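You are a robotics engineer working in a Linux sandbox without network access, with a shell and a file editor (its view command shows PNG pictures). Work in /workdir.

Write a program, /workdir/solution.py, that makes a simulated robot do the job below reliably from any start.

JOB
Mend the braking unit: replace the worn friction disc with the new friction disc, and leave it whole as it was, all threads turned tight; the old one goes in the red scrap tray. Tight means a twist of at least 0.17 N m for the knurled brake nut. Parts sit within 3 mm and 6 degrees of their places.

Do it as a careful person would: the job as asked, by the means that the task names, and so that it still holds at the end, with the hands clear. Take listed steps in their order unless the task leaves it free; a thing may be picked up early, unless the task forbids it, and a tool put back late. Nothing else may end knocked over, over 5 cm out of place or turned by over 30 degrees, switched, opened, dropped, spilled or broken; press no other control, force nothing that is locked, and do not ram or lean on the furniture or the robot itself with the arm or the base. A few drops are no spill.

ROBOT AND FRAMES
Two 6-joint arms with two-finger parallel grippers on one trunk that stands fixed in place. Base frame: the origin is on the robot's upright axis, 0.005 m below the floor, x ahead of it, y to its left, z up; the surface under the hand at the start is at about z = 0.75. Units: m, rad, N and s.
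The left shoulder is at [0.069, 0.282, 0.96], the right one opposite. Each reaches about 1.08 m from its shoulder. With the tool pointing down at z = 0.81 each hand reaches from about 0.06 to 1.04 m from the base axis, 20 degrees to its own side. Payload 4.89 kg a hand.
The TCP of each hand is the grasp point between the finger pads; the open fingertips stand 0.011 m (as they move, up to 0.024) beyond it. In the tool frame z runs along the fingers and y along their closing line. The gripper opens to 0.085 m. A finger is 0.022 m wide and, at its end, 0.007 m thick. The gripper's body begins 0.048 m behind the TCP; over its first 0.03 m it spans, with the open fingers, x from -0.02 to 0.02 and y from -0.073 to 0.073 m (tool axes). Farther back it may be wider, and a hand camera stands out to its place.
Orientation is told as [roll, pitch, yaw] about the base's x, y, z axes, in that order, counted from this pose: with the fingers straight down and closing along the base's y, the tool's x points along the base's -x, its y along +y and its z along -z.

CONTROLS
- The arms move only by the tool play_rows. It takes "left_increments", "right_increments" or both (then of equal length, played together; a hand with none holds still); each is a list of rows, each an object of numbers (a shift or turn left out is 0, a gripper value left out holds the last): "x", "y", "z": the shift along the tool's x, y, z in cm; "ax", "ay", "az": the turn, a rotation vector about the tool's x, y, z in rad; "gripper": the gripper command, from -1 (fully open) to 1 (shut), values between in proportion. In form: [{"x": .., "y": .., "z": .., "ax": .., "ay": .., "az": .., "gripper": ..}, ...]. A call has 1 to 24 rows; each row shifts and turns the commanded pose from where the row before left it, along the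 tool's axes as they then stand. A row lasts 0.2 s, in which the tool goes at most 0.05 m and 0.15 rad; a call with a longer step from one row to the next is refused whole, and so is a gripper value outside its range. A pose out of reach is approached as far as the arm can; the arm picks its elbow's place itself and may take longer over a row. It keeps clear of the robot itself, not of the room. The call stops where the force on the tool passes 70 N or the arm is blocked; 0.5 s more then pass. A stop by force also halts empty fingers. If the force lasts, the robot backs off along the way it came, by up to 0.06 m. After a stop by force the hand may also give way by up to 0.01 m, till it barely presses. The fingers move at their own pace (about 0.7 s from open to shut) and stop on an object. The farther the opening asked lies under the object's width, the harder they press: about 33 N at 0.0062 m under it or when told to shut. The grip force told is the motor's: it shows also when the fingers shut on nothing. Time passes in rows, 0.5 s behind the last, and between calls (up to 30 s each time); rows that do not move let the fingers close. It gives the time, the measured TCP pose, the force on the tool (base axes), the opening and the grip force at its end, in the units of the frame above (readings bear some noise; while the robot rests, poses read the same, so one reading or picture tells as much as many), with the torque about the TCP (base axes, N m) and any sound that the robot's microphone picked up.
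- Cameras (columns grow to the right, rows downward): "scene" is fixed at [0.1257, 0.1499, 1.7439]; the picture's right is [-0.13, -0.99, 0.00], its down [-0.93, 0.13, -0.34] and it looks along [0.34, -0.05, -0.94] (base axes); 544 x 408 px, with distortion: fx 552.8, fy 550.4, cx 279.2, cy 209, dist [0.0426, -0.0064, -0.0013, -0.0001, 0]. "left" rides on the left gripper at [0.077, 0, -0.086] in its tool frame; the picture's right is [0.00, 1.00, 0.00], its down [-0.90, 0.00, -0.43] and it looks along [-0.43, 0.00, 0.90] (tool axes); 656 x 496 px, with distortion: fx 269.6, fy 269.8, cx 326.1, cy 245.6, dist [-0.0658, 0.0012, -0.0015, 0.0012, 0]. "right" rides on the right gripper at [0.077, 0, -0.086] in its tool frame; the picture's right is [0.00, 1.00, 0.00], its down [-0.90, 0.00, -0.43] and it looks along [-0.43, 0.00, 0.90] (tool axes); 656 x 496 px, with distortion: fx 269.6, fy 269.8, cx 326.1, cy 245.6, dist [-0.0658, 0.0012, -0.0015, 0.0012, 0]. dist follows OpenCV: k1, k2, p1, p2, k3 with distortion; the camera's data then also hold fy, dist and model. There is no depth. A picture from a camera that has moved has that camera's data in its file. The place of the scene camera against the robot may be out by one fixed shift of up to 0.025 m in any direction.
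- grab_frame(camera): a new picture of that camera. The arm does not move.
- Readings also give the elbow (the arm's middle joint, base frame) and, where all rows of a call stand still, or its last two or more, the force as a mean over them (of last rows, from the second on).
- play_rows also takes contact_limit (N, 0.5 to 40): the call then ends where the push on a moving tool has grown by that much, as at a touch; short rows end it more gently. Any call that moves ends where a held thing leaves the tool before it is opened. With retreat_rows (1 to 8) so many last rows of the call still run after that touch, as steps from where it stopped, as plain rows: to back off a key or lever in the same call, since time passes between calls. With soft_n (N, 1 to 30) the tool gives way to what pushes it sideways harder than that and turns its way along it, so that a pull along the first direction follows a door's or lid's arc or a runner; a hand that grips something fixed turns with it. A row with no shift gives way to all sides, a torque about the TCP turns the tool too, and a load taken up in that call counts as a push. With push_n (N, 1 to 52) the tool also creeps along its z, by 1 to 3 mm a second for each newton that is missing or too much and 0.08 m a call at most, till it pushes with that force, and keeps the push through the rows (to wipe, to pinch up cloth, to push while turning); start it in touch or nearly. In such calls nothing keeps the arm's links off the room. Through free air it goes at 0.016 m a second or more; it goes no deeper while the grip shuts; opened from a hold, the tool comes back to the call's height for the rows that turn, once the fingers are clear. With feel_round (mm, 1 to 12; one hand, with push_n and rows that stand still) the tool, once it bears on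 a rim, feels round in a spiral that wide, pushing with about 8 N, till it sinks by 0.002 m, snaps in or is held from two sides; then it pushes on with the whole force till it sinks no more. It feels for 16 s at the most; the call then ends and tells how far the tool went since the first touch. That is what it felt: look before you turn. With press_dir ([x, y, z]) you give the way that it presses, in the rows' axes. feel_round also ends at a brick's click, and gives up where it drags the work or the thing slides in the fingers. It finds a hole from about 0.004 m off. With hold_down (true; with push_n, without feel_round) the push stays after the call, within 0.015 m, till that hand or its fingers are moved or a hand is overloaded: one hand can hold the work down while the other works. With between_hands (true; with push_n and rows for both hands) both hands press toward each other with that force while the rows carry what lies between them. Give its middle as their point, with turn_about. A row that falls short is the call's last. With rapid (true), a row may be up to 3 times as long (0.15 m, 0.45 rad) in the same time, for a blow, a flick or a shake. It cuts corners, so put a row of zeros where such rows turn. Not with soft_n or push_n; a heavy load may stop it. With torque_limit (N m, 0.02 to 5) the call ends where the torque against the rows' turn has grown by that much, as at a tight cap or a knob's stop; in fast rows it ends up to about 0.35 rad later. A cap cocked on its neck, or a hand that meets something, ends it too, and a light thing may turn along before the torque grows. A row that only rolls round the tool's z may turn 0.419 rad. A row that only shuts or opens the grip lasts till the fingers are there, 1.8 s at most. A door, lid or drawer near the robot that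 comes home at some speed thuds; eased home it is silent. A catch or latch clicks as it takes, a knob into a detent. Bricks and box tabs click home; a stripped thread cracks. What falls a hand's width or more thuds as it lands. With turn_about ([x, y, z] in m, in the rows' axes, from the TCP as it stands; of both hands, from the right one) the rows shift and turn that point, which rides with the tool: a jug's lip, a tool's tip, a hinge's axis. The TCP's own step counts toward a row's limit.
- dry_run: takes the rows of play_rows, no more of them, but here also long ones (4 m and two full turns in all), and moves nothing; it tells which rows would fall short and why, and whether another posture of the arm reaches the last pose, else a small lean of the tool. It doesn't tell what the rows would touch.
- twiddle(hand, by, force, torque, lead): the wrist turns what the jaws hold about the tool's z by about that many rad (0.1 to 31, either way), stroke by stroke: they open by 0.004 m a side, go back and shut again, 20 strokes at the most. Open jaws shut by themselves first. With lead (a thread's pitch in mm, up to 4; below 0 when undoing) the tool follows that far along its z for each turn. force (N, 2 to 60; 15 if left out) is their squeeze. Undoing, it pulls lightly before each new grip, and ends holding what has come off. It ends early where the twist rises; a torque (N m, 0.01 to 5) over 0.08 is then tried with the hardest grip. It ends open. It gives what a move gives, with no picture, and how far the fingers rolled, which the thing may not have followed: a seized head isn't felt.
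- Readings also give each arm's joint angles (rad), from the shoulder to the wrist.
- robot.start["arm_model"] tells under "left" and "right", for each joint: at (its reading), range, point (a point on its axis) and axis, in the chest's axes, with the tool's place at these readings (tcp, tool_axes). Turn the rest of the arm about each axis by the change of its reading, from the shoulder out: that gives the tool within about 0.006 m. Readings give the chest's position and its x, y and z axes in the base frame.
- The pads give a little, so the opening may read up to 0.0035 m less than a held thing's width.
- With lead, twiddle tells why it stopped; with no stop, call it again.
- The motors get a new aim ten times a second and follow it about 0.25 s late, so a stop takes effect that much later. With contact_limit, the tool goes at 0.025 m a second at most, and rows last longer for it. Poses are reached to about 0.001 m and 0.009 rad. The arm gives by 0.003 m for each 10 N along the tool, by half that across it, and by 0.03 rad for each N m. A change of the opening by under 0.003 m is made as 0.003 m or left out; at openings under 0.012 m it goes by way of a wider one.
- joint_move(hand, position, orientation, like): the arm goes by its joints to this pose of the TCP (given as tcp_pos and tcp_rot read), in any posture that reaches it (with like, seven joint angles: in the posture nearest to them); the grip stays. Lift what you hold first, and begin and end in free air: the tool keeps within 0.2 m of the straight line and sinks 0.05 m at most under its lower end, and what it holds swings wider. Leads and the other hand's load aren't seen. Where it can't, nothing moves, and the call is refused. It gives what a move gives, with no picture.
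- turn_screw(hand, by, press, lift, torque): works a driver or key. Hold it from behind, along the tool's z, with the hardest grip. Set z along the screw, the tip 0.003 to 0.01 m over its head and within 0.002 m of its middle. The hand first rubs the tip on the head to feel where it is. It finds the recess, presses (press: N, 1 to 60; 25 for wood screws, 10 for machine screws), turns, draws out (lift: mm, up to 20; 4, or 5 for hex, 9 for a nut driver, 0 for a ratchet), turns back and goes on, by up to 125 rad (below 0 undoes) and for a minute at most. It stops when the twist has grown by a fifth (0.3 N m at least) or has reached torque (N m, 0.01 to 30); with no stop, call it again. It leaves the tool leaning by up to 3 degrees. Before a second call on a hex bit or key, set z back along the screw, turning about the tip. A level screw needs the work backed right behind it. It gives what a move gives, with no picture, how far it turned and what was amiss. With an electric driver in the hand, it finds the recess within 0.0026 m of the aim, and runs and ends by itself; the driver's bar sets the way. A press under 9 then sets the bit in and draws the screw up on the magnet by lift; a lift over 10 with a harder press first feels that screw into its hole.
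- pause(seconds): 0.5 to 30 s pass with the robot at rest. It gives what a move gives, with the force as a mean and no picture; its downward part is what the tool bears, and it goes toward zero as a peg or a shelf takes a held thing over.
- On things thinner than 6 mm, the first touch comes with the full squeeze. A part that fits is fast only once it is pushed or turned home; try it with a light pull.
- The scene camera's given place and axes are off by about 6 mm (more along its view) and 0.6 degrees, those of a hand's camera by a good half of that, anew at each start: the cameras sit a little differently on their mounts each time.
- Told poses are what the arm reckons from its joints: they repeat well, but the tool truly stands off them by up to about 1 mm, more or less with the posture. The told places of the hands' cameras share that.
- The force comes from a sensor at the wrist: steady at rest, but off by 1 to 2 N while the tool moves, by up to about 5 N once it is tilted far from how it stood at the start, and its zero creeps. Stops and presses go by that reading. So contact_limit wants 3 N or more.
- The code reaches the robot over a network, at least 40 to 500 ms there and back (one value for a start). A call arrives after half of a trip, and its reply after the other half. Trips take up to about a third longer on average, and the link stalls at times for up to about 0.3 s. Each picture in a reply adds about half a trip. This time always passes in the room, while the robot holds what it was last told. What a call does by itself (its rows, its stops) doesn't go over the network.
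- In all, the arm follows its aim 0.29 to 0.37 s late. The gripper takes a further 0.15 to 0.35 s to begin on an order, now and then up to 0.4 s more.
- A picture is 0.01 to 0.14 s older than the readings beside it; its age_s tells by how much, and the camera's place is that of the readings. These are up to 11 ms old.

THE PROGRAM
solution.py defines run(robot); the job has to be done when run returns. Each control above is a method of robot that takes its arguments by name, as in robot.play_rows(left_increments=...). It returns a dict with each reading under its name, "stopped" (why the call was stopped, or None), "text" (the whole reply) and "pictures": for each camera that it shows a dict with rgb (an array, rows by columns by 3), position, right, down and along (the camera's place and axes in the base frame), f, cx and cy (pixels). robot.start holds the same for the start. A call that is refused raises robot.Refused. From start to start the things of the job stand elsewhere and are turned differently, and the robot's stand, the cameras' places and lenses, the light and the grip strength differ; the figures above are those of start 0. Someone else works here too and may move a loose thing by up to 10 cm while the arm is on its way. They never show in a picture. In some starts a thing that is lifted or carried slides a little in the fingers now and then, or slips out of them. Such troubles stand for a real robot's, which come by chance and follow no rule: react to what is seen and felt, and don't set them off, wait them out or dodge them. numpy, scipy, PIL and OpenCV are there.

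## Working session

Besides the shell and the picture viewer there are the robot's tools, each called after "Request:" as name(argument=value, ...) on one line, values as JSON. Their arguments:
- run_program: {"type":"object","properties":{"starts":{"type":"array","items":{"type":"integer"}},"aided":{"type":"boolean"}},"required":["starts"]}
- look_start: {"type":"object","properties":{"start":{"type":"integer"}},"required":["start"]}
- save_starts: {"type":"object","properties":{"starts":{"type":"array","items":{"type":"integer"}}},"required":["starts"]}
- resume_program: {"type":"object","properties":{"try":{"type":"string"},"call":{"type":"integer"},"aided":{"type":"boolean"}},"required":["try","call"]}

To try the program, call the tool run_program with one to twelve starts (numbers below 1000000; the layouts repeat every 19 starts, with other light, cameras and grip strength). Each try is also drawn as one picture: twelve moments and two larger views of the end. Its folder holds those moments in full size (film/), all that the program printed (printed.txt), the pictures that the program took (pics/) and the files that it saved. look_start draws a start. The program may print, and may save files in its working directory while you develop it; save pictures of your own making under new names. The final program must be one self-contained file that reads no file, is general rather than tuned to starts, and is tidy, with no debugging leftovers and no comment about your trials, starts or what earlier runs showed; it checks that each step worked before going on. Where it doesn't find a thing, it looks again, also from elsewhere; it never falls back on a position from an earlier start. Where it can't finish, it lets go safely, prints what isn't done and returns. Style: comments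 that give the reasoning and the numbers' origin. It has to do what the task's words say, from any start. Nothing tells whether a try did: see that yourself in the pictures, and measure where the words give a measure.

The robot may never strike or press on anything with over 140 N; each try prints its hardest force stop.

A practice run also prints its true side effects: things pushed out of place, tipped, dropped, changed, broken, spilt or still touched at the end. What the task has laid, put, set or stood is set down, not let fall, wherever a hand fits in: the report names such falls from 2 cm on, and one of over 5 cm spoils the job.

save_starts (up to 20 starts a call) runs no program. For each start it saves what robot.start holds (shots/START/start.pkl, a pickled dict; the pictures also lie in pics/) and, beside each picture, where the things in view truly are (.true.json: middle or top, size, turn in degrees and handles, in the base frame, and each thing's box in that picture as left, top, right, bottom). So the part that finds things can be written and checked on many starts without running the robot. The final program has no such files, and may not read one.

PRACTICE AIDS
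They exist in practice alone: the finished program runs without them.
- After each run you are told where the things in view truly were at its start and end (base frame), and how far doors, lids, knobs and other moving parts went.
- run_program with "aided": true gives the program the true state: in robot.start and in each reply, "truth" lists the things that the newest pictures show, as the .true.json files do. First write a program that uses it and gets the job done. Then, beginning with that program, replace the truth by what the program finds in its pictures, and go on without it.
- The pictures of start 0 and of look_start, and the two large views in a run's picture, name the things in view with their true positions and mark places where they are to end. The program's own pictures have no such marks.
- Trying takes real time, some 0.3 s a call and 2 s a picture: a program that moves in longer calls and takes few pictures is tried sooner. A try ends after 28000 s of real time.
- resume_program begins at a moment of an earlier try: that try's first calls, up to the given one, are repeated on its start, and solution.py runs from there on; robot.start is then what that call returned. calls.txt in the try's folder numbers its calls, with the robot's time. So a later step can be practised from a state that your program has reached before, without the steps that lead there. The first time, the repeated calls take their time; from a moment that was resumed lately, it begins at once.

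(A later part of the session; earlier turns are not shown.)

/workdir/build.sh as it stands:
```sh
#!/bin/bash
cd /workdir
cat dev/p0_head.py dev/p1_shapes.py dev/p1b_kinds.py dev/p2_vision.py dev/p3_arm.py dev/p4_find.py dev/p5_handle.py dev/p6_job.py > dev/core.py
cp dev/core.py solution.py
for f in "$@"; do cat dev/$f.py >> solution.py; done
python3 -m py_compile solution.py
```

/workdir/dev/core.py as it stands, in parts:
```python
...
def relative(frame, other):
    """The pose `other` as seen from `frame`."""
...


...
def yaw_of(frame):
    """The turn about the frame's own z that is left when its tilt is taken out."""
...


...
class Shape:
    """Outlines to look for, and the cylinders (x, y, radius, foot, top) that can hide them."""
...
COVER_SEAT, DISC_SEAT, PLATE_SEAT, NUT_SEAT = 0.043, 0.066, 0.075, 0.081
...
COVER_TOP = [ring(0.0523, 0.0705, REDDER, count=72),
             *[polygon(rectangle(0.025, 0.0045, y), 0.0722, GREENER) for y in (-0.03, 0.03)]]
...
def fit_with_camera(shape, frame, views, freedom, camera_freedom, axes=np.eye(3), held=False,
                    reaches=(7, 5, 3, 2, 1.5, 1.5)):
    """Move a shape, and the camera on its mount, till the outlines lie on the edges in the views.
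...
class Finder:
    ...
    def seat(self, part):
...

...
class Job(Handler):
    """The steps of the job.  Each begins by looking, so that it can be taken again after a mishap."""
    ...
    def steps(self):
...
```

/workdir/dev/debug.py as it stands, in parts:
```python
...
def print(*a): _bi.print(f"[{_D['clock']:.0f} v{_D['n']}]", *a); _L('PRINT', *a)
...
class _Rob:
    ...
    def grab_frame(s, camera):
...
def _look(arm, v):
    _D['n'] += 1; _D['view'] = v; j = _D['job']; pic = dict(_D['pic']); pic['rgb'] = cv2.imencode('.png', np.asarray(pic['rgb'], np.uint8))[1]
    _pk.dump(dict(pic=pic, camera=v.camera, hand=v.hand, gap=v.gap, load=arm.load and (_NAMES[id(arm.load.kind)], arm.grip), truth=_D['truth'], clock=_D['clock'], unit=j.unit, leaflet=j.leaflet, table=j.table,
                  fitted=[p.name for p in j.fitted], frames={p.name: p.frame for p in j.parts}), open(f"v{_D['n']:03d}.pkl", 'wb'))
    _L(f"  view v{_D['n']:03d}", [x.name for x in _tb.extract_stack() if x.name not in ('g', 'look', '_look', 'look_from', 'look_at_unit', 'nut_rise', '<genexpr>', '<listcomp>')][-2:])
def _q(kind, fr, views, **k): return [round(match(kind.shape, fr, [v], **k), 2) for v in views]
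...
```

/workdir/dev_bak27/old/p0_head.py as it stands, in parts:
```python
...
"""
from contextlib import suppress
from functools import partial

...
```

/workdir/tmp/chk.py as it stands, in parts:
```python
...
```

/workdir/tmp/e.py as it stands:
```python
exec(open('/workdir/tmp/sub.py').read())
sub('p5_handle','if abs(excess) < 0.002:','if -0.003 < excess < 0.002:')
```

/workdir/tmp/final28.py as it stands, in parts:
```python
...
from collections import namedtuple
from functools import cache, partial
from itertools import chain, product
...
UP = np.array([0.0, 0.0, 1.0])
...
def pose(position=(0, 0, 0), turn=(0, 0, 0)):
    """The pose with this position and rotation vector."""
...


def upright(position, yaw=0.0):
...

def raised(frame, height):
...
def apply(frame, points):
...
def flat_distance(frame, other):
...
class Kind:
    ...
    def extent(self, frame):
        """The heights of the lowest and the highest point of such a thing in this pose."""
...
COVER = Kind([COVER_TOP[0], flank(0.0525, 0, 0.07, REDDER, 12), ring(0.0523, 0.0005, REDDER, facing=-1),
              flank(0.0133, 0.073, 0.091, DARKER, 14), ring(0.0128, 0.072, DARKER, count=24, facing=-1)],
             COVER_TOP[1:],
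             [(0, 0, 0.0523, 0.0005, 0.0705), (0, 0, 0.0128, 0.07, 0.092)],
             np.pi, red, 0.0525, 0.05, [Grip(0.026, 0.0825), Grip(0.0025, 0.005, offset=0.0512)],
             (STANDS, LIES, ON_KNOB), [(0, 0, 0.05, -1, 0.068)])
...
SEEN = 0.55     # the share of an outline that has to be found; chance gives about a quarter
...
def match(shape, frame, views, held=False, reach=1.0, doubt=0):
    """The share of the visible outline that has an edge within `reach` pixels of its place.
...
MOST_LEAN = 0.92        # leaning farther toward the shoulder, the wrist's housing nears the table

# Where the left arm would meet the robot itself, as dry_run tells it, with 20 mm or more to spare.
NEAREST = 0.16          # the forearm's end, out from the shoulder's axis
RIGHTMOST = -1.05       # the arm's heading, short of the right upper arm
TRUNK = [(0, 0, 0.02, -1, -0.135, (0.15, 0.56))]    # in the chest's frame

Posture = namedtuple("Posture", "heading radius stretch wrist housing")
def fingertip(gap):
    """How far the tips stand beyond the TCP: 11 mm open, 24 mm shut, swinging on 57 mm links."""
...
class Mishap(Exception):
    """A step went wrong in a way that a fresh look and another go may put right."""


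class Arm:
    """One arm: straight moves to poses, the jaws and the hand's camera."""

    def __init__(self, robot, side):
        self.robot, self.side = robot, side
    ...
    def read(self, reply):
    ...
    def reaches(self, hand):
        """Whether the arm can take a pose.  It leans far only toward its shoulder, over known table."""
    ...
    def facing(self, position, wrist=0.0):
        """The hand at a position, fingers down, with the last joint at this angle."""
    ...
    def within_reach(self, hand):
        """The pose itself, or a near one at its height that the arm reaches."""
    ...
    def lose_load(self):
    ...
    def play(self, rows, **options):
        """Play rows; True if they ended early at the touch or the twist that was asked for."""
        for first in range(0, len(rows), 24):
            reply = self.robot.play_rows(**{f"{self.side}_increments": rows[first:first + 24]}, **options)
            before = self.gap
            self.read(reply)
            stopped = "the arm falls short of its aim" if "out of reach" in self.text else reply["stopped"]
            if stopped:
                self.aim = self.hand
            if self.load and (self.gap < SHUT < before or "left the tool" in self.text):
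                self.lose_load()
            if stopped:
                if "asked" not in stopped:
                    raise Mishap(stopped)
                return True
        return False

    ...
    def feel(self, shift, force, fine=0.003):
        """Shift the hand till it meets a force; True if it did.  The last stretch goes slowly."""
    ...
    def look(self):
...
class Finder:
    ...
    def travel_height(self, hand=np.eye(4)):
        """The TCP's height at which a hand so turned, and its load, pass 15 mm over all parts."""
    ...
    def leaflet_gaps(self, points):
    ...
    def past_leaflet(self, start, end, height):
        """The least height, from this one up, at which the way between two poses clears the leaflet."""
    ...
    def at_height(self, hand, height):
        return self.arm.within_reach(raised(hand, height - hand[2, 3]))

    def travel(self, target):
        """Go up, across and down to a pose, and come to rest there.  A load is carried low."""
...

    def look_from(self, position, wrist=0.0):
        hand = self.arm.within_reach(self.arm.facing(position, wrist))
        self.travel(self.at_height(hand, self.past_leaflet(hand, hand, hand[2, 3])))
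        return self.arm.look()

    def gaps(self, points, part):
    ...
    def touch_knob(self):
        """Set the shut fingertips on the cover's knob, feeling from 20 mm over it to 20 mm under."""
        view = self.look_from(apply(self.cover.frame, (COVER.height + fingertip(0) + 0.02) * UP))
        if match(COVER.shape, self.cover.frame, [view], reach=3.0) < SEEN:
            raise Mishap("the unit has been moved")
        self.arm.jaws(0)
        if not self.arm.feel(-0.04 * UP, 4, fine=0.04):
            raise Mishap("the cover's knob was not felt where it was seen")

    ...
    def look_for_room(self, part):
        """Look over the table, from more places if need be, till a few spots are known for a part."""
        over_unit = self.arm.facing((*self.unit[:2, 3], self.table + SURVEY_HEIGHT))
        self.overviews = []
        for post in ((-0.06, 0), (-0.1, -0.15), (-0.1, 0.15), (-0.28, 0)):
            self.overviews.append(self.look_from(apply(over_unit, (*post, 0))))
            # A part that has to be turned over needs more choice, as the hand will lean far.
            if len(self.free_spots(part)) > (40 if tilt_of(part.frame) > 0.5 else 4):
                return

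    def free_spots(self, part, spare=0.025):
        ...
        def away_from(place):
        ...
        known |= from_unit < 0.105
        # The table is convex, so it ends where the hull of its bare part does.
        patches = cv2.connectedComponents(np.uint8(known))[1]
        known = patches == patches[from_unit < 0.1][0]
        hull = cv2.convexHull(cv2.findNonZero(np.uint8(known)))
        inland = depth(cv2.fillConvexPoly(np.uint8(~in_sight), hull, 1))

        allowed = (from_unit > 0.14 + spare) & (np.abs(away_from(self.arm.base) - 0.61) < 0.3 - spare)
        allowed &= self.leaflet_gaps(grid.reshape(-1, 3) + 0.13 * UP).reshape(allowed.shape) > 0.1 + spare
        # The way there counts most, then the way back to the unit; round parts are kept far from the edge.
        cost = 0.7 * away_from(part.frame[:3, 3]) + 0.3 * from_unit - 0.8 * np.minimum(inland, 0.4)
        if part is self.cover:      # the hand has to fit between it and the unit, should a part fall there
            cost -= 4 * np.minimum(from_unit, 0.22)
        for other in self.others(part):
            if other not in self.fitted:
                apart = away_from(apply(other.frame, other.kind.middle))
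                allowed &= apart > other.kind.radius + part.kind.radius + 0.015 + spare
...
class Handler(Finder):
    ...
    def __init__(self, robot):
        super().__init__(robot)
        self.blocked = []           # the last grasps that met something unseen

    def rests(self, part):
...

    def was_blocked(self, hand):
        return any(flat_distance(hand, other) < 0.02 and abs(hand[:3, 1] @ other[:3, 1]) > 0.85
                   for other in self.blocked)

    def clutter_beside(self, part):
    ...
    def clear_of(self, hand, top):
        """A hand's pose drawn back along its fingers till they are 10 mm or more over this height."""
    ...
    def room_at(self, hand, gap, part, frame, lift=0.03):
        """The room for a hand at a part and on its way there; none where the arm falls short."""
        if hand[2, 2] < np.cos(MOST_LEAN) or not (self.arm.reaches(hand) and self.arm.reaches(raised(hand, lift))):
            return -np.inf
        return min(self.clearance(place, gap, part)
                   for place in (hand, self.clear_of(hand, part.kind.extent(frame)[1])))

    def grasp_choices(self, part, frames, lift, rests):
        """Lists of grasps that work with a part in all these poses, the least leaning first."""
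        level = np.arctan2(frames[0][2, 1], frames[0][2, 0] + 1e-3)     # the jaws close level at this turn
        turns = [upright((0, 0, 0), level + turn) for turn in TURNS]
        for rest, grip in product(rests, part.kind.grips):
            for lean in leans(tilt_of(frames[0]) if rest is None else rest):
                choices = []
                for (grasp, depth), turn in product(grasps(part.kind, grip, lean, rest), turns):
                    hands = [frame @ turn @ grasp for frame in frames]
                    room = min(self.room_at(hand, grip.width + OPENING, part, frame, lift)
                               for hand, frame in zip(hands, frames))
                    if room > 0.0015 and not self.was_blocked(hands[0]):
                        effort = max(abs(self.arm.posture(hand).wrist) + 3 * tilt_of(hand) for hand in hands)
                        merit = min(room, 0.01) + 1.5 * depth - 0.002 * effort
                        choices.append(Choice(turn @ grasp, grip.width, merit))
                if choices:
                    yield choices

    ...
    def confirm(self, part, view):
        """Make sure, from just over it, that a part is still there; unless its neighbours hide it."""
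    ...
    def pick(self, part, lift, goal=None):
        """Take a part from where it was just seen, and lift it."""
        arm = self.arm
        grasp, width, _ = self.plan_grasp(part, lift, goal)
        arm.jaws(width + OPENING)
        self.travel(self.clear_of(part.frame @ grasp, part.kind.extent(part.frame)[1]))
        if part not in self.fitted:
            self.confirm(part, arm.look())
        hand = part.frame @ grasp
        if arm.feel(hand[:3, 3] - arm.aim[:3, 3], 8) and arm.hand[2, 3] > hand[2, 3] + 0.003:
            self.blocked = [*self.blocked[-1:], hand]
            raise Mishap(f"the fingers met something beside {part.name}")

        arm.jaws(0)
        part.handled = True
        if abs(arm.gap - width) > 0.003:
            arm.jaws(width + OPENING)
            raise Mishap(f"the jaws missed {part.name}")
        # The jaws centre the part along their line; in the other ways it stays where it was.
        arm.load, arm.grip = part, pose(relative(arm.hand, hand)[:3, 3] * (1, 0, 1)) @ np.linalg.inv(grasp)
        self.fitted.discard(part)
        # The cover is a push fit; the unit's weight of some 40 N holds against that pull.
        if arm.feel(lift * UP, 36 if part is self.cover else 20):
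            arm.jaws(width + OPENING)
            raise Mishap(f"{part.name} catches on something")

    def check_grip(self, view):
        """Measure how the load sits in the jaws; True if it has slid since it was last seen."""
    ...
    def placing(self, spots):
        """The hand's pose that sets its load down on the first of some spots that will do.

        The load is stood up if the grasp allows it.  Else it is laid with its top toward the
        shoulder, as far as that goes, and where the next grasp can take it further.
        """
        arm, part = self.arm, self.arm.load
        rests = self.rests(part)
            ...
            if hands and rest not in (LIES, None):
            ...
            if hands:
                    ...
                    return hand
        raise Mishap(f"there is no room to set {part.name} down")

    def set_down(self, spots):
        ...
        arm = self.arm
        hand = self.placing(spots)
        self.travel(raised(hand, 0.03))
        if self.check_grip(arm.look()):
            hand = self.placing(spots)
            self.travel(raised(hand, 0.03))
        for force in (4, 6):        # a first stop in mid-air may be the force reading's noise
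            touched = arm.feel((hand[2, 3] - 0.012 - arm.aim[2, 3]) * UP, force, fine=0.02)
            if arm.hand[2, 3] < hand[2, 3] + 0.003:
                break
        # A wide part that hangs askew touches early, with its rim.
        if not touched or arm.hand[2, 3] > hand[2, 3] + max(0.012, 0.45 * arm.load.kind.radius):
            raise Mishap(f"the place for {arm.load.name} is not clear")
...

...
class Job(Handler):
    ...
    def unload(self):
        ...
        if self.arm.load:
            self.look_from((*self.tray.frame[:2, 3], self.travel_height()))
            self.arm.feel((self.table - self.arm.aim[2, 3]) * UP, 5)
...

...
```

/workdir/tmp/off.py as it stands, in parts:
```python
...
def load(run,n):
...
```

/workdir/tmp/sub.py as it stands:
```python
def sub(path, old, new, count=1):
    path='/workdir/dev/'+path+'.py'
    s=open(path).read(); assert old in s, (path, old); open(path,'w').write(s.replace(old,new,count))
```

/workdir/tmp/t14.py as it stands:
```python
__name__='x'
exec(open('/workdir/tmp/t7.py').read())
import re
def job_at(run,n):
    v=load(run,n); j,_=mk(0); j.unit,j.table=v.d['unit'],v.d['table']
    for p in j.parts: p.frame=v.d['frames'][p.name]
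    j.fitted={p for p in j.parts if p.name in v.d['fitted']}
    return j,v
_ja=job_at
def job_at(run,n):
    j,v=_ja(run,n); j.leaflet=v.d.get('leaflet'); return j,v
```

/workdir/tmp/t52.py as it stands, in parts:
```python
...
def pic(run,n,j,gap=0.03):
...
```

```bash
cd /workdir && cat > tmp/ed5.py <<'E'
exec(open('/workdir/tmp/sub.py').read())
sub('p3_arm','''TRUNK = [(0, 0, 0.02, -1, -0.135, (0.15, 0.56))]    # in the chest's frame
''','''SHOULDER = np.array([0.145, -0.31])     # of the right arm, once that is drawn back
TRUNK = [(0, 0, 0.02, -1, -0.135, (0.15, 0.56)), (*SHOULDER, 0.1, -1, 1)]   # in the chest's frame
''')
sub('p3_arm','''as dry_run tells it, with 20 mm or more to spare.''','''as dry_run tells it, with some room to spare.''')
sub('p3_arm','''may put right."""

''','''may put right."""


class FallsShort(Mishap):
    """The arm has stopped short of a pose, at a joint's end or to keep clear of the robot itself."""

''')
sub('p3_arm','''            stopped = "the arm falls short of its aim" if "out of reach" in self.text else reply["stopped"]
            if stopped:
                self.aim = self.hand
''','''            short, stopped = "out of reach" in self.text, reply["stopped"]
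            if short or stopped:
                self.aim = self.hand
''')
sub('p3_arm','''                self.lose_load()
            if stopped:''','''                self.lose_load()
            if short:
                raise FallsShort("the arm falls short of its aim")
            if stopped:''')
sub('p4_find','''        return self.arm.within_reach(raised(hand, height - hand[2, 3]))
''','''        """A hand's pose at another height: in reach, and where the camera can swing past the right shoulder."""
        away = hand[:2, 3] - SHOULDER
        away *= max(0.215 / np.linalg.norm(away) - 1, 0)
        return self.arm.within_reach(pose((*away, height - hand[2, 3])) @ hand)
''')
sub('p4_find','''        hand = self.arm.within_reach(self.arm.facing(position, wrist))
        self.travel(self.at_height(hand, self.past_leaflet(hand, hand, hand[2, 3])))
        return self.arm.look()
''','''        with suppress(FallsShort):      # a picture from a little short of the place serves as well
            self.hover(position, wrist)
        return self.arm.look()
''')
sub('p4_find','''    def look_from(self''','''    def hover(self, position, wrist=0.0):
        hand = self.at_height(self.arm.facing(position, wrist), position[2])
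        self.travel(self.at_height(hand, self.past_leaflet(hand, hand, hand[2, 3])))

    def look_from(self''')
sub('p4_find','''        view = self.look_from(apply(self.cover.frame, (COVER.height + fingertip(0) + 0.02) * UP))
        if match(COVER.shape, self.cover.frame, [view], reach=3.0) < SEEN:''','''        self.hover(apply(self.cover.frame, (COVER.height + fingertip(0) + 0.02) * UP))
        if match(COVER.shape, self.cover.frame, [self.arm.look()], reach=3.0) < SEEN:''')
sub('p6_job','''self.look_from((*self.tray.frame[:2, 3], self.travel_height()))''','''self.hover((*self.tray.frame[:2, 3], self.travel_height()))''')
sub('p0_head','''from functools''','''from contextlib import suppress
from functools''')
sub('p4_find','''        """Look over the table, from more places if need be, till a few spots are known for a part."""''',
'''        """Look over the table, from more places if need be, till there is a choice of spots for a part."""''')
sub('p4_find','''        for post in ((-0.06, 0), (-0.1, -0.15), (-0.1, 0.15), (-0.28, 0)):
            self.overviews.append(self.look_from(apply(over_unit, (*post, 0))))''','''        # The fingers hide what lies beyond the unit, unless the wrist is turned.
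        for ahead, aside, wrist in ((-0.06, 0, 0), (-0.06, -0.1, 1.5), (-0.06, 0.1, -1.5), (-0.28, 0, 0)):
            self.overviews.append(self.look_from(apply(over_unit, (ahead, aside, 0)), wrist))''')
sub('p4_find','''> 0.5 else 4):''','''> 0.5 else 20):''')
sub('p4_find','''        allowed &= self.leaflet_gaps(''','''        allowed &= away_from(SHOULDER) > 0.25 + spare       # still in reach if it is moved by 0.1 m
        allowed &= self.leaflet_gaps(''')

sub('p5_handle','''        self.blocked = []           # the last grasps that met something unseen
''','''        self.failed = []            # the hand's poses of the grasps and placings that have just gone wrong
''')
sub('p5_handle','''    def was_blocked(self, hand):
        return any(flat_distance(hand, other) < 0.02 and abs(hand[:3, 1] @ other[:3, 1]) > 0.85
                   for other in self.blocked)
''','''    def has_failed(self, hand):
        return any(flat_distance(hand, other) < 0.02 and hand[:3, 1] @ other[:3, 1] > 0.85 for other in self.failed)

    @contextmanager
    def going_for(self, hand):
        """Note a pose that the arm turns out not to get to, so that the next go chooses another."""
        try:
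            yield
        except FallsShort:
            self.failed.append(hand)
            raise
''')
sub('p0_head','import suppress','import contextmanager, suppress')
sub('p5_handle','''        if hand[2, 2] < np.cos(MOST_LEAN) or not (self.arm.reaches(hand) and self.arm.reaches(raised(hand, lift))):
''','''        if (hand[2, 2] < np.cos(MOST_LEAN) or self.has_failed(hand)
                or not (self.arm.reaches(hand) and self.arm.reaches(raised(hand, lift)))):
''')
sub('p5_handle',''' and not self.was_blocked(hands[0]):''',':')
sub('p5_handle','''            self.blocked = []
            raise''','''            self.failed = []
            raise''')
sub('p5_handle','''        self.travel(self.clear_of(part.frame @ grasp, part.kind.extent(part.frame)[1]))
        if part not in self.fitted:
            self.confirm(part, arm.look())
        hand = part.frame @ grasp
        if arm.feel(hand[:3, 3] - arm.aim[:3, 3], 8) and arm.hand[2, 3] > hand[2, 3] + 0.003:
            self.blocked = [*self.blocked[-1:], hand]
''','''        with self.going_for(part.frame @ grasp):
            self.travel(self.clear_of(part.frame @ grasp, part.kind.extent(part.frame)[1]))
            if part not in self.fitted:
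                self.confirm(part, arm.look())
            hand = part.frame @ grasp
            touched = arm.feel(hand[:3, 3] - arm.aim[:3, 3], 8)
        if touched and arm.hand[2, 3] > hand[2, 3] + 0.003:
            self.failed += [hand, hand @ upright((0, 0, 0), np.pi)]
''')
sub('p5_handle','''for other in self.failed)''','''
                   for other in self.failed[-4:])''')
sub('p5_handle','> 0.85 \n','> 0.85\n')
sub('p5_handle','''        raise Mishap(f"there is no room to set''','''        self.failed = []
        raise Mishap(f"there is no room to set''')
sub('p5_handle','''        hand = self.placing(spots)
        self.travel(raised(hand, 0.03))
        if self.check_grip(arm.look()):
            hand = self.placing(spots)
            self.travel(raised(hand, 0.03))
        for force in (4, 6):        # a first stop in mid-air may be the force reading's noise
            touched = arm.feel((hand[2, 3] - 0.012 - arm.aim[2, 3]) * UP, force, fine=0.02)
            if arm.hand[2, 3] < hand[2, 3] + 0.003:
                break
''','''        hand = self.placing(spots)
        with self.going_for(hand):
            self.travel(raised(hand, 0.03))
            if self.check_grip(arm.look()):
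                hand = self.placing(spots)
                self.travel(raised(hand, 0.03))
            for force in (4, 6):    # a first stop in mid-air may be the force reading's noise
                touched = arm.feel((hand[2, 3] - 0.012 - arm.aim[2, 3]) * UP, force, fine=0.02)
                if arm.hand[2, 3] < hand[2, 3] + 0.003:
                    break
''')
E
python3 tmp/ed5.py && ./build.sh && diff tmp/final28.py solution.py; awk 'length>120' solution.py; python3 tmp/t53.py | cut -c1-220
```

```text
11a12
> from contextlib import contextmanager, suppress
660c661
< # Where the left arm would meet the robot itself, as dry_run tells it, with 20 mm or more to spare.
---
> # Where the left arm would meet the robot itself, as dry_run tells it, with some room to spare.
663c664,665
< TRUNK = [(0, 0, 0.02, -1, -0.135, (0.15, 0.56))]    # in the chest's frame
---
> SHOULDER = np.array([0.145, -0.31])     # of the right arm, once that is drawn back
> TRUNK = [(0, 0, 0.02, -1, -0.135, (0.15, 0.56)), (*SHOULDER, 0.1, -1, 1)]   # in the chest's frame
695a698,701
> class FallsShort(Mishap):
>     """The arm has stopped short of a pose, at a joint's end or to keep clear of the robot itself."""
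> 
> 
779,780c785,786
<             stopped = "the arm falls short of its aim" if "out of reach" in self.text else reply["stopped"]
<             if stopped:
---
>             short, stopped = "out of reach" in self.text, reply["stopped"]
>             if short or stopped:
783a790,791
>             if short:
>                 raise FallsShort("the arm falls short of its aim")
905c913,916
<         return self.arm.within_reach(raised(hand, height - hand[2, 3]))
---
>         """A hand's pose at another height: in reach, and where the camera can swing past the right shoulder."""
>         away = hand[:2, 3] - SHOULDER
>         away *= max(0.215 / np.linalg.norm(away) - 1, 0)
>         return self.arm.within_reach(pose((*away, height - hand[2, 3])) @ hand)
920,921c931,932
<     def look_from(self, position, wrist=0.0):
<         hand = self.arm.within_reach(self.arm.facing(position, wrist))
---
>     def hover(self, position, wrist=0.0):
>         hand = self.at_height(self.arm.facing(position, wrist), position[2])
922a934,937
> 
>     def look_from(self, position, wrist=0.0):
>         with suppress(FallsShort):      # a picture from a little short of the place serves as well
>             self.hover(position, wrist)
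1012,1013c1027,1028
<         view = self.look_from(apply(self.cover.frame, (COVER.height + fingertip(0) + 0.02) * UP))
<         if match(COVER.shape, self.cover.frame, [view], reach=3.0) < SEEN:
---
>         self.hover(apply(self.cover.frame, (COVER.height + fingertip(0) + 0.02) * UP))
>         if match(COVER.shape, self.cover.frame, [self.arm.look()], reach=3.0) < SEEN:
1153c1168
<         """Look over the table, from more places if need be, till a few spots are known for a part."""
---
>         """Look over the table, from more places if need be, till there is a choice of spots for a part."""
1156,1157c1171,1173
<         for post in ((-0.06, 0), (-0.1, -0.15), (-0.1, 0.15), (-0.28, 0)):
<             self.overviews.append(self.look_from(apply(over_unit, (*post, 0))))
---
>         # The fingers hide what lies beyond the unit, unless the wrist is turned.
>         for ahead, aside, wrist in ((-0.06, 0, 0), (-0.06, -0.1, 1.5), (-0.06, 0.1, -1.5), (-0.28, 0, 0)):
>             self.overviews.append(self.look_from(apply(over_unit, (ahead, aside, 0)), wrist))
1159c1175
<             if len(self.free_spots(part)) > (40 if tilt_of(part.frame) > 0.5 else 4):
---
>             if len(self.free_spots(part)) > (40 if tilt_of(part.frame) > 0.5 else 20):
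1182a1199
>         allowed &= away_from(SHOULDER) > 0.25 + spare       # still in reach if it is moved by 0.1 m
1262c1279
<         self.blocked = []           # the last grasps that met something unseen
---
>         self.failed = []            # the hand's poses of the grasps and placings that have just gone wrong
1271,1273c1288,1299
<     def was_blocked(self, hand):
<         return any(flat_distance(hand, other) < 0.02 and abs(hand[:3, 1] @ other[:3, 1]) > 0.85
<                    for other in self.blocked)
---
>     def has_failed(self, hand):
>         return any(flat_distance(hand, other) < 0.02 and hand[:3, 1] @ other[:3, 1] > 0.85
>                    for other in self.failed[-4:])
> 
>     @contextmanager
>     def going_for(self, hand):
>         """Note a pose that the arm turns out not to get to, so that the next go chooses another."""
>         try:
>             yield
>         except FallsShort:
>             self.failed.append(hand)
>             raise
1297c1323,1324
<         if hand[2, 2] < np.cos(MOST_LEAN) or not (self.arm.reaches(hand) and self.arm.reaches(raised(hand, lift))):
---
>         if (hand[2, 2] < np.cos(MOST_LEAN) or self.has_failed(hand)
>                 or not (self.arm.reaches(hand) and self.arm.reaches(raised(hand, lift)))):
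1313c1340
<                     if room > 0.0015 and not self.was_blocked(hands[0]):
---
>                     if room > 0.0015:
1329c1356
<             self.blocked = []
---
>             self.failed = []
1349,1354c1376,1383
<         self.travel(self.clear_of(part.frame @ grasp, part.kind.extent(part.frame)[1]))
<         if part not in self.fitted:
<             self.confirm(part, arm.look())
<         hand = part.frame @ grasp
<         if arm.feel(hand[:3, 3] - arm.aim[:3, 3], 8) and arm.hand[2, 3] > hand[2, 3] + 0.003:
<             self.blocked = [*self.blocked[-1:], hand]
---
>         with self.going_for(part.frame @ grasp):
>             self.travel(self.clear_of(part.frame @ grasp, part.kind.extent(part.frame)[1]))
>             if part not in self.fitted:
>                 self.confirm(part, arm.look())
>             hand = part.frame @ grasp
>             touched = arm.feel(hand[:3, 3] - arm.aim[:3, 3], 8)
>         if touched and arm.hand[2, 3] > hand[2, 3] + 0.003:
>             self.failed += [hand, hand @ upright((0, 0, 0), np.pi)]
1421a1451
>         self.failed = []
1428,1430c1458
<         self.travel(raised(hand, 0.03))
<         if self.check_grip(arm.look()):
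<             hand = self.placing(spots)
---
>         with self.going_for(hand):
1432,1435c1460,1466
<         for force in (4, 6):        # a first stop in mid-air may be the force reading's noise
<             touched = arm.feel((hand[2, 3] - 0.012 - arm.aim[2, 3]) * UP, force, fine=0.02)
<             if arm.hand[2, 3] < hand[2, 3] + 0.003:
<                 break
---
>             if self.check_grip(arm.look()):
>                 hand = self.placing(spots)
>                 self.travel(raised(hand, 0.03))
>             for force in (4, 6):    # a first stop in mid-air may be the force reading's noise
>                 touched = arm.feel((hand[2, 3] - 0.012 - arm.aim[2, 3]) * UP, force, fine=0.02)
>                 if arm.hand[2, 3] < hand[2, 3] + 0.003:
>                     break
1768c1799
<             self.look_from((*self.tray.frame[:2, 3], self.travel_height()))
---
>             self.hover((*self.tray.frame[:2, 3], self.travel_height()))
 0 u 0.45,0.14 |  37 0.66, 0.47 >  42 0.41,-0.07 |  61 0.51, 0.30 >  68 0.51, 0.30 |  61 0.38, 0.29 >  63 0.56, 0.01 |  57 0.42,-0.02 >  58 0.56, 0.01 |  23 0.42,-0.12 >  25 0.56, 0.01
 2 u 0.67,0.09 |  31 0.72, 0.31 >  36 0.82, 0.19 |  56 0.51, 0.03 >  66 0.84, 0.21 |  52 0.45,-0.07 >  61 0.83, 0.21 |  45 0.50,-0.03 >  53 0.83, 0.21 |  13 0.42,-0.17 >  18 0.81, 0.18
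 3 u 0.73,0.14 |  38 0.55, 0.01 >  46 0.55, 0.01 |  61 0.69,-0.02 >  75 0.69,-0.02 |  56 0.73, 0.33 >  71 0.72, 0.31 |  50 0.76, 0.39 >  61 0.68, 0.30 |  22 0.89, 0.48 >  24 0.94, 0.46
 4 u 0.44,0.11 |  40 0.61, 0.51 >  43 0.37,-0.10 |  71 0.35, 0.25 >  78 0.52,-0.04 |  66 0.67, 0.35 >  74 0.52,-0.04 |  56 0.35, 0.25 >  67 0.52,-0.04 |  18 0.80, 0.37 >  24 0.52,-0.04
 5 u 0.47,0.04 |  31 0.39,-0.17 >  48 0.73, 0.22 |  75 0.58, 0.17 > 101 0.55,-0.11 |  80 0.45, 0.21 >  92 0.54,-0.11 |  69 0.45, 0.21 >  86 0.54,-0.11 |  20 0.78, 0.36 >  30 0.54,-0.11
 6 u 0.74,0.15 |  27 0.55, 0.02 >  35 0.55, 0.02 |  50 0.72,-0.03 >  59 0.91, 0.17 |  45 0.69, 0.31 >  54 0.91, 0.17 |  42 0.67,-0.03 >  52 0.91, 0.17 |  16 0.83, 0.49 >  21 0.91, 0.17
 7 u 0.47,0.11 |  29 0.39, 0.32 >  32 0.39, 0.32 |  59 0.54, 0.26 >  70 0.52, 0.27 |  53 0.56, 0.32 >  59 0.54, 0.32 |  54 0.37,-0.02 >  61 0.37,-0.02 |  11 0.36,-0.12 >  13 0.36,-0.12
 9 u 0.72,0.08 |  32 0.81, 0.28 >  31 0.81, 0.28 |  49 0.67, 0.24 >  50 0.67, 0.24 |  44 0.67, 0.30 >  45 0.72,-0.09 |  36 0.71,-0.09 >  37 0.72,-0.09 |   6 0.71,-0.18 >   6 0.71,-0.18
10 u 0.40,0.31 |  41 0.43, 0.09 > 104 0.69, 0.42 |  61 0.59, 0.32 > 138 0.55, 0.24 |  56 0.39, 0.52 > 133 0.55, 0.24 |  48 0.41, 0.62 > 124 0.55, 0.24 |  19 0.49, 0.61 >  74 0.55, 0.24
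11 u 0.67,0.13 |  25 0.62,-0.08 >  41 0.83, 0.28 |  50 0.71, 0.29 >  69 0.81, 0.22 |  54 0.72, 0.29 >  63 0.81, 0.22 |  47 0.78, 0.30 >  60 0.81, 0.22 |  14 0.65, 0.36 >  20 0.81, 0.22
12 u 0.83,0.14 |  33 0.77, 0.35 >  36 0.77, 0.35 |  46 0.91, 0.29 >  50 0.90, 0.29 |  42 0.74, 0.00 >  44 0.78,-0.02 |  33 0.81,-0.04 >  34 0.82,-0.03 |  11 0.74,-0.14 >  11 0.74,-0.14
13 u 0.67,0.09 |  49 0.74, 0.30 >  58 0.84, 0.22 |  73 0.52, 0.02 >  83 0.81, 0.18 |  70 0.48,-0.03 >  80 0.81, 0.18 |  64 0.55,-0.05 >  70 0.81, 0.18 |  22 0.61, 0.24 >  25 0.81, 0.18
14 u 0.63,0.18 |  70 0.62,-0.04 >  84 0.69,-0.03 | 112 0.78, 0.47 > 121 0.77, 0.42 |  97 0.75, 0.41 > 115 0.75, 0.41 |  98 0.50, 0.29 > 105 0.72, 0.04 |  42 0.50, 0.29 >  46 0.50, 0.29
15 u 0.64,0.12 |  41 0.52,-0.06 >  47 0.84, 0.20 |  53 0.70, 0.27 >  66 0.80, 0.18 |  49 0.76, 0.30 >  61 0.80, 0.18 |  45 0.76, 0.24 >  55 0.80, 0.18 |  18 0.75, 0.40 >  21 0.80, 0.15
16 u 0.49,0.17 |  42 0.44,-0.05 >  68 0.63,-0.01 |  67 0.52, 0.34 >  97 0.63, 0.08 |  61 0.66, 0.12 >  92 0.64, 0.24 |  60 0.60, 0.30 >  87 0.62, 0.06 |  31 0.53, 0.43 >  45 0.61, 0.04
17 u 0.37,0.06 |  12 0.52, 0.22 >  21 0.52, 0.22 |  19 0.38, 0.22 >  39 0.50,-0.05 |  14 0.35,-0.12 >  32 0.50,-0.05 |  11 0.37, 0.29 >  30 0.50,-0.05 |   1 0.40, 0.51 >   5 0.50,-0.05
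```

```bash
cd /workdir && python3 - <<'E'
exec(open('/workdir/tmp/sub.py').read())
sub('p4_find','''        allowed &= away_from(SHOULDER) > 0.25 + spare       # still in reach if it is moved by 0.1 m
''','''        allowed &= away_from(SHOULDER) > 0.175 + 4 * spare      # a part may be moved by 0.1 m
''')
E
./build.sh; cat > tmp/t54.py <<'E'
exec(open('/workdir/tmp/t52.py').read().split("j.overviews=")[0])
table=pic(run,185,j).hand[2,3]-0.32; print(table)
views=[pic(run,n,j,0.085) for n in (8,12,15,18,21)]
top=Shape(COVER_TOP,COVER.shape.solids)
frame,nudge=fit_with_camera(top,raised(j.unit,COVER_SEAT),views,[0.02,0.02,0.02,0,0,0.2],[0.004]*3+[0.006]*3,reaches=(16,16,12,8,5,3,2,1.5,1.5))
err=table+COVER_SEAT-frame[2,3]
corr=relative(j.arm.told_mount,raised(j.arm.told_mount@nudge,err)); print(f2(frame),err,corr)
unit=raised(frame,err-COVER_SEAT)
open('dev/res169.py','w').write(f'''

def run(robot):
    for c in ('left','right'): robot.start['pictures'][c]=robot.grab_frame(camera=c)['pictures'][c]
    j=_D['job']=Job(_Rob(robot))
    j.table={table}; j.unit=np.array({unit.tolist()}); j.arm.correction=np.array({corr.tolist()}); j.leaflet=np.array({j.leaflet.tolist()})
    j.fitted={{j.new,j.plate,j.nuts[0],j.nuts[1]}}
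    for p in j.fitted: p.frame=j.seat(p)
    for p,xy in ((j.cover,(0.51,0.21)),(j.nuts[2],(0.33,-0.23)),(j.tray,(0.534,-0.205)),(j.worn,(0.534,-0.205))): p.frame=upright((*xy,j.table),yaw_of(j.unit)); p.handled=True
    j.tray.frame=upright((0.534,-0.205,j.table),np.radians(-93)); j.nuts[2].lost=True
    st=j.steps()[-4:]; j.steps=lambda: st
    j.run()
''')
E
python3 tmp/t54.py; grep -n "told_mount\|position" runs/028_start169/pics/000_left.json | head; python3 - <<'E'
import pickle,numpy as np,json
for s in (0,17,5):
    d=pickle.load(open(f'/workdir/shots/{s}/start.pkl','rb')); print(np.array(d['pictures']['left']['position'])-d['left_tcp_pos'],d['left_tcp_rot'],d['pictures']['left']['along'])
print(json.load(open('/workdir/runs/028_start169/pics/000_left.json')))
E
```

```text
[0.6476 0.1839 0.8253]
0.7486254907615657
[0.3739 0.0554 0.7879] y-75.1 t0.0 0.003752840697086368 [[ 1.      0.004   0.0034 -0.0021]
 [-0.0039  1.     -0.0012  0.0022]
 [-0.0034  0.0012  1.     -0.0026]
 [ 0.      0.      0.      1.    ]]
1:{"position": [0.5942, 0.3577, 1.1549], "right": [0.003, 1.0, -0.0], "down": [0.9024, -0.0027, 0.4309], "along": [0.4309, -0.0013, -0.9024], "f": 269.6, "cx": 326.1, "cy": 245.6, "fy": 269.8, "dist": [-0.0658, 0.0012, -0.0015, 0.0012, 0], "model": "radial", "age_s": 0.037}
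[-0.0758  0.0005  0.0851] [0.0, 0.0, 0.002] [ 4.286e-01 -3.000e-04 -9.035e-01]
[-0.0756  0.0009  0.0854] [-0.002, 0.0, 0.001] [ 4.315e-01 -2.000e-04 -9.021e-01]
[-0.0756  0.001   0.0857] [0.0, 0.0, 0.0] [ 0.4307  0.0012 -0.9024]
{'position': [0.5942, 0.3577, 1.1549], 'right': [0.003, 1.0, -0.0], 'down': [0.9024, -0.0027, 0.4309], 'along': [0.4309, -0.0013, -0.9024], 'f': 269.6, 'cx': 326.1, 'cy': 245.6, 'fy': 269.8, 'dist': [-0.0658, 0.0012, -0.0015, 0.0012, 0], 'model': 'radial', 'age_s': 0.037}
```

Request:
save_starts(starts=[169])

```text
shots/169: start.pkl, pics/000_scene.true.json, pics/000_right.true.json, pics/000_left.true.json
```

```bash
cd /workdir && sed -i 's/mk(17)/mk(169)/' tmp/t52.py && python3 tmp/t54.py && sed -i "s/'look_from', 'look_at_unit'/'look_from', 'hover', 'look_at_unit'/" dev/debug.py && ./build.sh debug res169
```

```text
[0.6475 0.1839 0.8254]
0.748778245818901
[0.3739 0.0554 0.7879] y-75.1 t0.0 0.00390559575442162 [[ 1.      0.004   0.0034 -0.0022]
 [-0.0039  1.     -0.0012  0.0022]
 [-0.0034  0.0012  1.     -0.0028]
 [ 0.      0.      0.      1.    ]]
```

Request:
resume_program(try="028_start169", call=438, aided=true)

```text
start 169: the program ran to its end; ended at 1661 s after 220 calls; force stops 0; side effects: none; picture: runs/033_start169/film.png
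truly, at the start (base frame, m): braking unit middle [0.374, 0.056, 0.793], turned -75.0 degrees; new friction disc middle [0.436, 0.394, 0.766], turned -175.0 degrees; red brake cover middle [0.374, 0.056, 0.837], turned -75.0 degrees; red scrap tray top [0.534, -0.205, 0.752], turned -93.0 degrees; brake leaflet middle [0.697, 0.158, 0.88], turned -96.0 degrees; red scrap tray middle [0.534, -0.205, 0.76], turned -93.0 degrees; spares board middle [0.488, 0.382, 0.752], turned -107.0 degrees
truly, at the end (base frame, m): braking unit middle [0.374, 0.056, 0.793], turned -75.0 degrees; red brake cover middle [0.374, 0.056, 0.837], turned -75.0 degrees; worn friction disc middle [0.535, -0.205, 0.762], turned -103.0 degrees; red scrap tray top [0.534, -0.205, 0.752], turned -93.0 degrees; brake leaflet middle [0.697, 0.158, 0.88], turned -96.0 degrees; red scrap tray middle [0.534, -0.205, 0.76], turned -93.0 degrees
[1571 v42] nut 3 is down and holds 0.23 N m
[1659 v51] the cover is home, pressed with 13 N
[1661 v51] Done: the new disc is in, the nuts are tight, the cover is on, the worn disc is in the tray.
```

```bash
cd /workdir && grep -v "^\[[0-9]*\]    \." runs/033_start169/log.txt | grep -v "  view" | cut -c1-250; grep "out of reach" runs/033_start169/log.txt | cut -c1-300; python3 tmp/chk.py 028
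```

```text
[1084] unit True [0.3742 0.0559 0.7488] y-75.0 t0.0 q [0.84] 
[1084] rise nut 3 None [0.07]
[1097] search nut 3 [('[ 0.2842 -0.2352  0.7755] y-80.5 t180.0', [0.71, 0.94, 0.76], '')]
[1120] search nut 3 [('[ 0.2842 -0.2349  0.7755] y97.1 t180.0', [0.68, 0.83, 0.81], '')]
[1120] inspect nut 3 True [ 0.2842 -0.2349  0.7755] y97.1 t180.0 [0.68, 0.83, 0.81] 
[1157] grasp nut 3 [ 0.0157 -0.0042 -0.0106] y-15.0 t142.5 0.013 hand [ 0.2815 -0.2189  0.7861] y-80.5 t37.5 room 0.0024
[1173] placing nut 3 153 hand [ 0.3691 -0.1425  0.774 ] y115.2 t52.5 part [ 0.3738 -0.1525  0.7584] y130.2 t90.0
[1189] grip nut 3 slid False [ 0.0053 -0.0004 -0.0183] y15.0 t142.5 q [0.77] ERR [-0.7 -0.5  0.4] yaw 0.0 truetilt 90
[1215] search nut 3 [('[ 0.3761 -0.153   0.7588] y115.2 t90.0', [0.72, 0.91, 0.7], 'ERR [-0.1 -1.7  1.8] yaw 0.0 truetilt 90')]
[1215] inspect nut 3 True [ 0.3761 -0.153   0.7588] y115.2 t90.0 [0.72, 0.91, 0.7] ERR [-0.1 -1.7  1.8] yaw 0.0 truetilt 90
[1252] grasp nut 3 [0.0168 0.0004 0.02  ] y-178.6 t90.0 0.02 hand [ 0.385  -0.1709  0.7756] y-63.4 t0.0 room 0.004
[1267] placing nut 3 141 hand [ 0.4201 -0.0999  0.7748] y152.1 t0.0 part [ 0.4375 -0.1091  0.7584] y-29.3 t90.0
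[1279] grip nut 3 slid False [-0.0206 -0.0002 -0.0165] y178.6 t90.0 q [0.77] ERR [ 0.1 -1.   1. ] yaw -0.0 truetilt 86
[1304] search nut 3 [('[ 0.4375 -0.1086  0.7589] y-13.7 t90.1', [0.78, 0.91, 0.63], 'ERR [ 0.  -0.6  1.9] yaw -0.0 truetilt 90')]
[1304] inspect nut 3 True [ 0.4375 -0.1086  0.7589] y-13.7 t90.1 [0.78, 0.91, 0.63] ERR [ 0.  -0.6  1.9] yaw -0.0 truetilt 90
[1341] grasp nut 3 [ 0.0188 -0.0047  0.0298] y-14.2 t52.5 0.02 hand [ 0.4111 -0.0947  0.7783] y-27.8 t37.6 room 0.0019
[1357] placing nut 3 145 hand [ 0.683  -0.1747  0.7788] y160.7 t52.5 part [ 0.7042 -0.1821  0.7488] y174.8 t0.0
[1357] DETOUR 0.03 [ 0.4112 -0.0949  0.7897] [ 0.683  -0.1747  0.8088] nut 3
[1370] grip nut 3 slid False [ 0.0099 -0.0003 -0.0361] y14.2 t52.5 q [0.69] ERR [-2.1 -0.6  0.8] yaw 0.0 truetilt 2
[1379] DETOUR 0.05 [ 0.7044 -0.1819  0.8945] [ 0.7044 -0.1819  0.8945] None
[1386] DETOUR 0.05 [ 0.7044 -0.1819  0.8945] [ 0.7044 -0.1819  0.8945] None
[1390] DETOUR 0.05 [ 0.7044 -0.1819  0.8945] [ 0.7044 -0.1819  0.8945] None
[1395] inspect nut 3 True [ 0.7059 -0.1829  0.7486] y172.9 t0.0 [0.9, 0.99, 0.91] ERR [-0.1 -0.9  0.6] yaw -0.0 truetilt 0
[1395] grasp nut 3 [ 0.0091 -0.0024  0.0396] y165.0 t15.0 0.02 hand [ 0.6972 -0.1793  0.7881] y-22.1 t15.0 room 0.0019
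[1415] placing nut 3 145 hand [ 0.4965 -0.0408  0.7888] y-34.4 t15.0 part [ 0.5042 -0.0461  0.7488] y160.6 t0.0
[1415] DETOUR 0.04 [ 0.6972 -0.1795  0.7994] [ 0.4965 -0.0408  0.8188] nut 3
[1424] grip nut 3 slid False [-0.0009 -0.0003 -0.0411] y-165.0 t15.0 q [0.81] ERR [ 0.8 -1.4 -0.2] yaw -0.0 truetilt 1
[1450] inspect nut 3 True [ 0.5041 -0.0464  0.7483] y175.4 t0.0 [0.89, 0.97, 0.94] ERR [ 0.1 -1.4  0.3] yaw -0.0 truetilt 0
[1450] grasp nut 3 [0.     0.     0.0338] y150.0 t0.0 0.02 hand [ 0.5041 -0.0464  0.7822] y-34.6 t0.0 room 0.0105
[1475] grip nut 3 slid False [-0.0003 -0.0002 -0.0345] y-150.0 t0.0 q [0.85] ERR [-0.1 -0.9  1. ] yaw 0.0 truetilt 0
[1475] unit True [0.3741 0.0551 0.7488] y-75.0 t0.0 q [0.84] ERR [ 0.1 -0.9  0.8] yaw -0.0 truetilt 0
[1571] unit True [0.3743 0.0556 0.7488] y-75.0 t0.0 q [0.84] ERR [ 0.3 -0.4  0.8] yaw -0.0 truetilt 0
[1571] rise nut 3 -0.26 [0.91]
[1571] PRINT nut 3 is down and holds 0.23 N m
[1571] === done fit and tighten nut 3 real 503
[1576] unit True [0.3742 0.0554 0.7488] y-75.1 t0.0 q [0.87] ERR [ 0.2 -0.6  0.8] yaw -0.1 truetilt 0
[1590] search the cover [('[0.5202 0.2176 0.7489] y-52.9 t0.0', [0.96, 0.9, 0.97], 'ERR [ 0.2 -0.4  0.9] yaw 0.1 truetilt 0')]
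[1590] inspect the cover True [0.5202 0.2176 0.7489] y-52.9 t0.0 [0.96, 0.9, 0.97] ERR [ 0.2 -0.4  0.9] yaw 0.1 truetilt 0
[1590] grasp the cover [0.    0.    0.096] y45.0 t0.0 0.026 hand [0.5202 0.2176 0.8449] y-7.9 t0.0 room 0.074
[1627] grip the cover slid False [ 0.0005 -0.0001 -0.0958] y-45.2 t0.0 q [0.94] ERR [-0.  -0.4  0.9] yaw -0.1 truetilt 0
[1627] unit True [0.374  0.055  0.7488] y-75.1 t0.0 q [0.64] ERR [ 0.  -1.   0.8] yaw -0.1 truetilt 0
[1644] seated the cover True [0.96] ERR [ 0.  -1.  -0.2] yaw -0.1 truetilt 0
[1644] === done fit the cover real 570
[1646] unit True [0.3743 0.0551 0.7488] y-75.1 t0.0 q [0.27] ERR [ 0.3 -0.9  0.8] yaw -0.1 truetilt 0
[1659] PRINT the cover is home, pressed with 13 N
[1659] === done press the cover home real 584
[1661] === done take the hand away real 586
[1661] PRINT Done: the new disc is in, the nuts are tight, the cover is on, the worn disc is in the tray.
```

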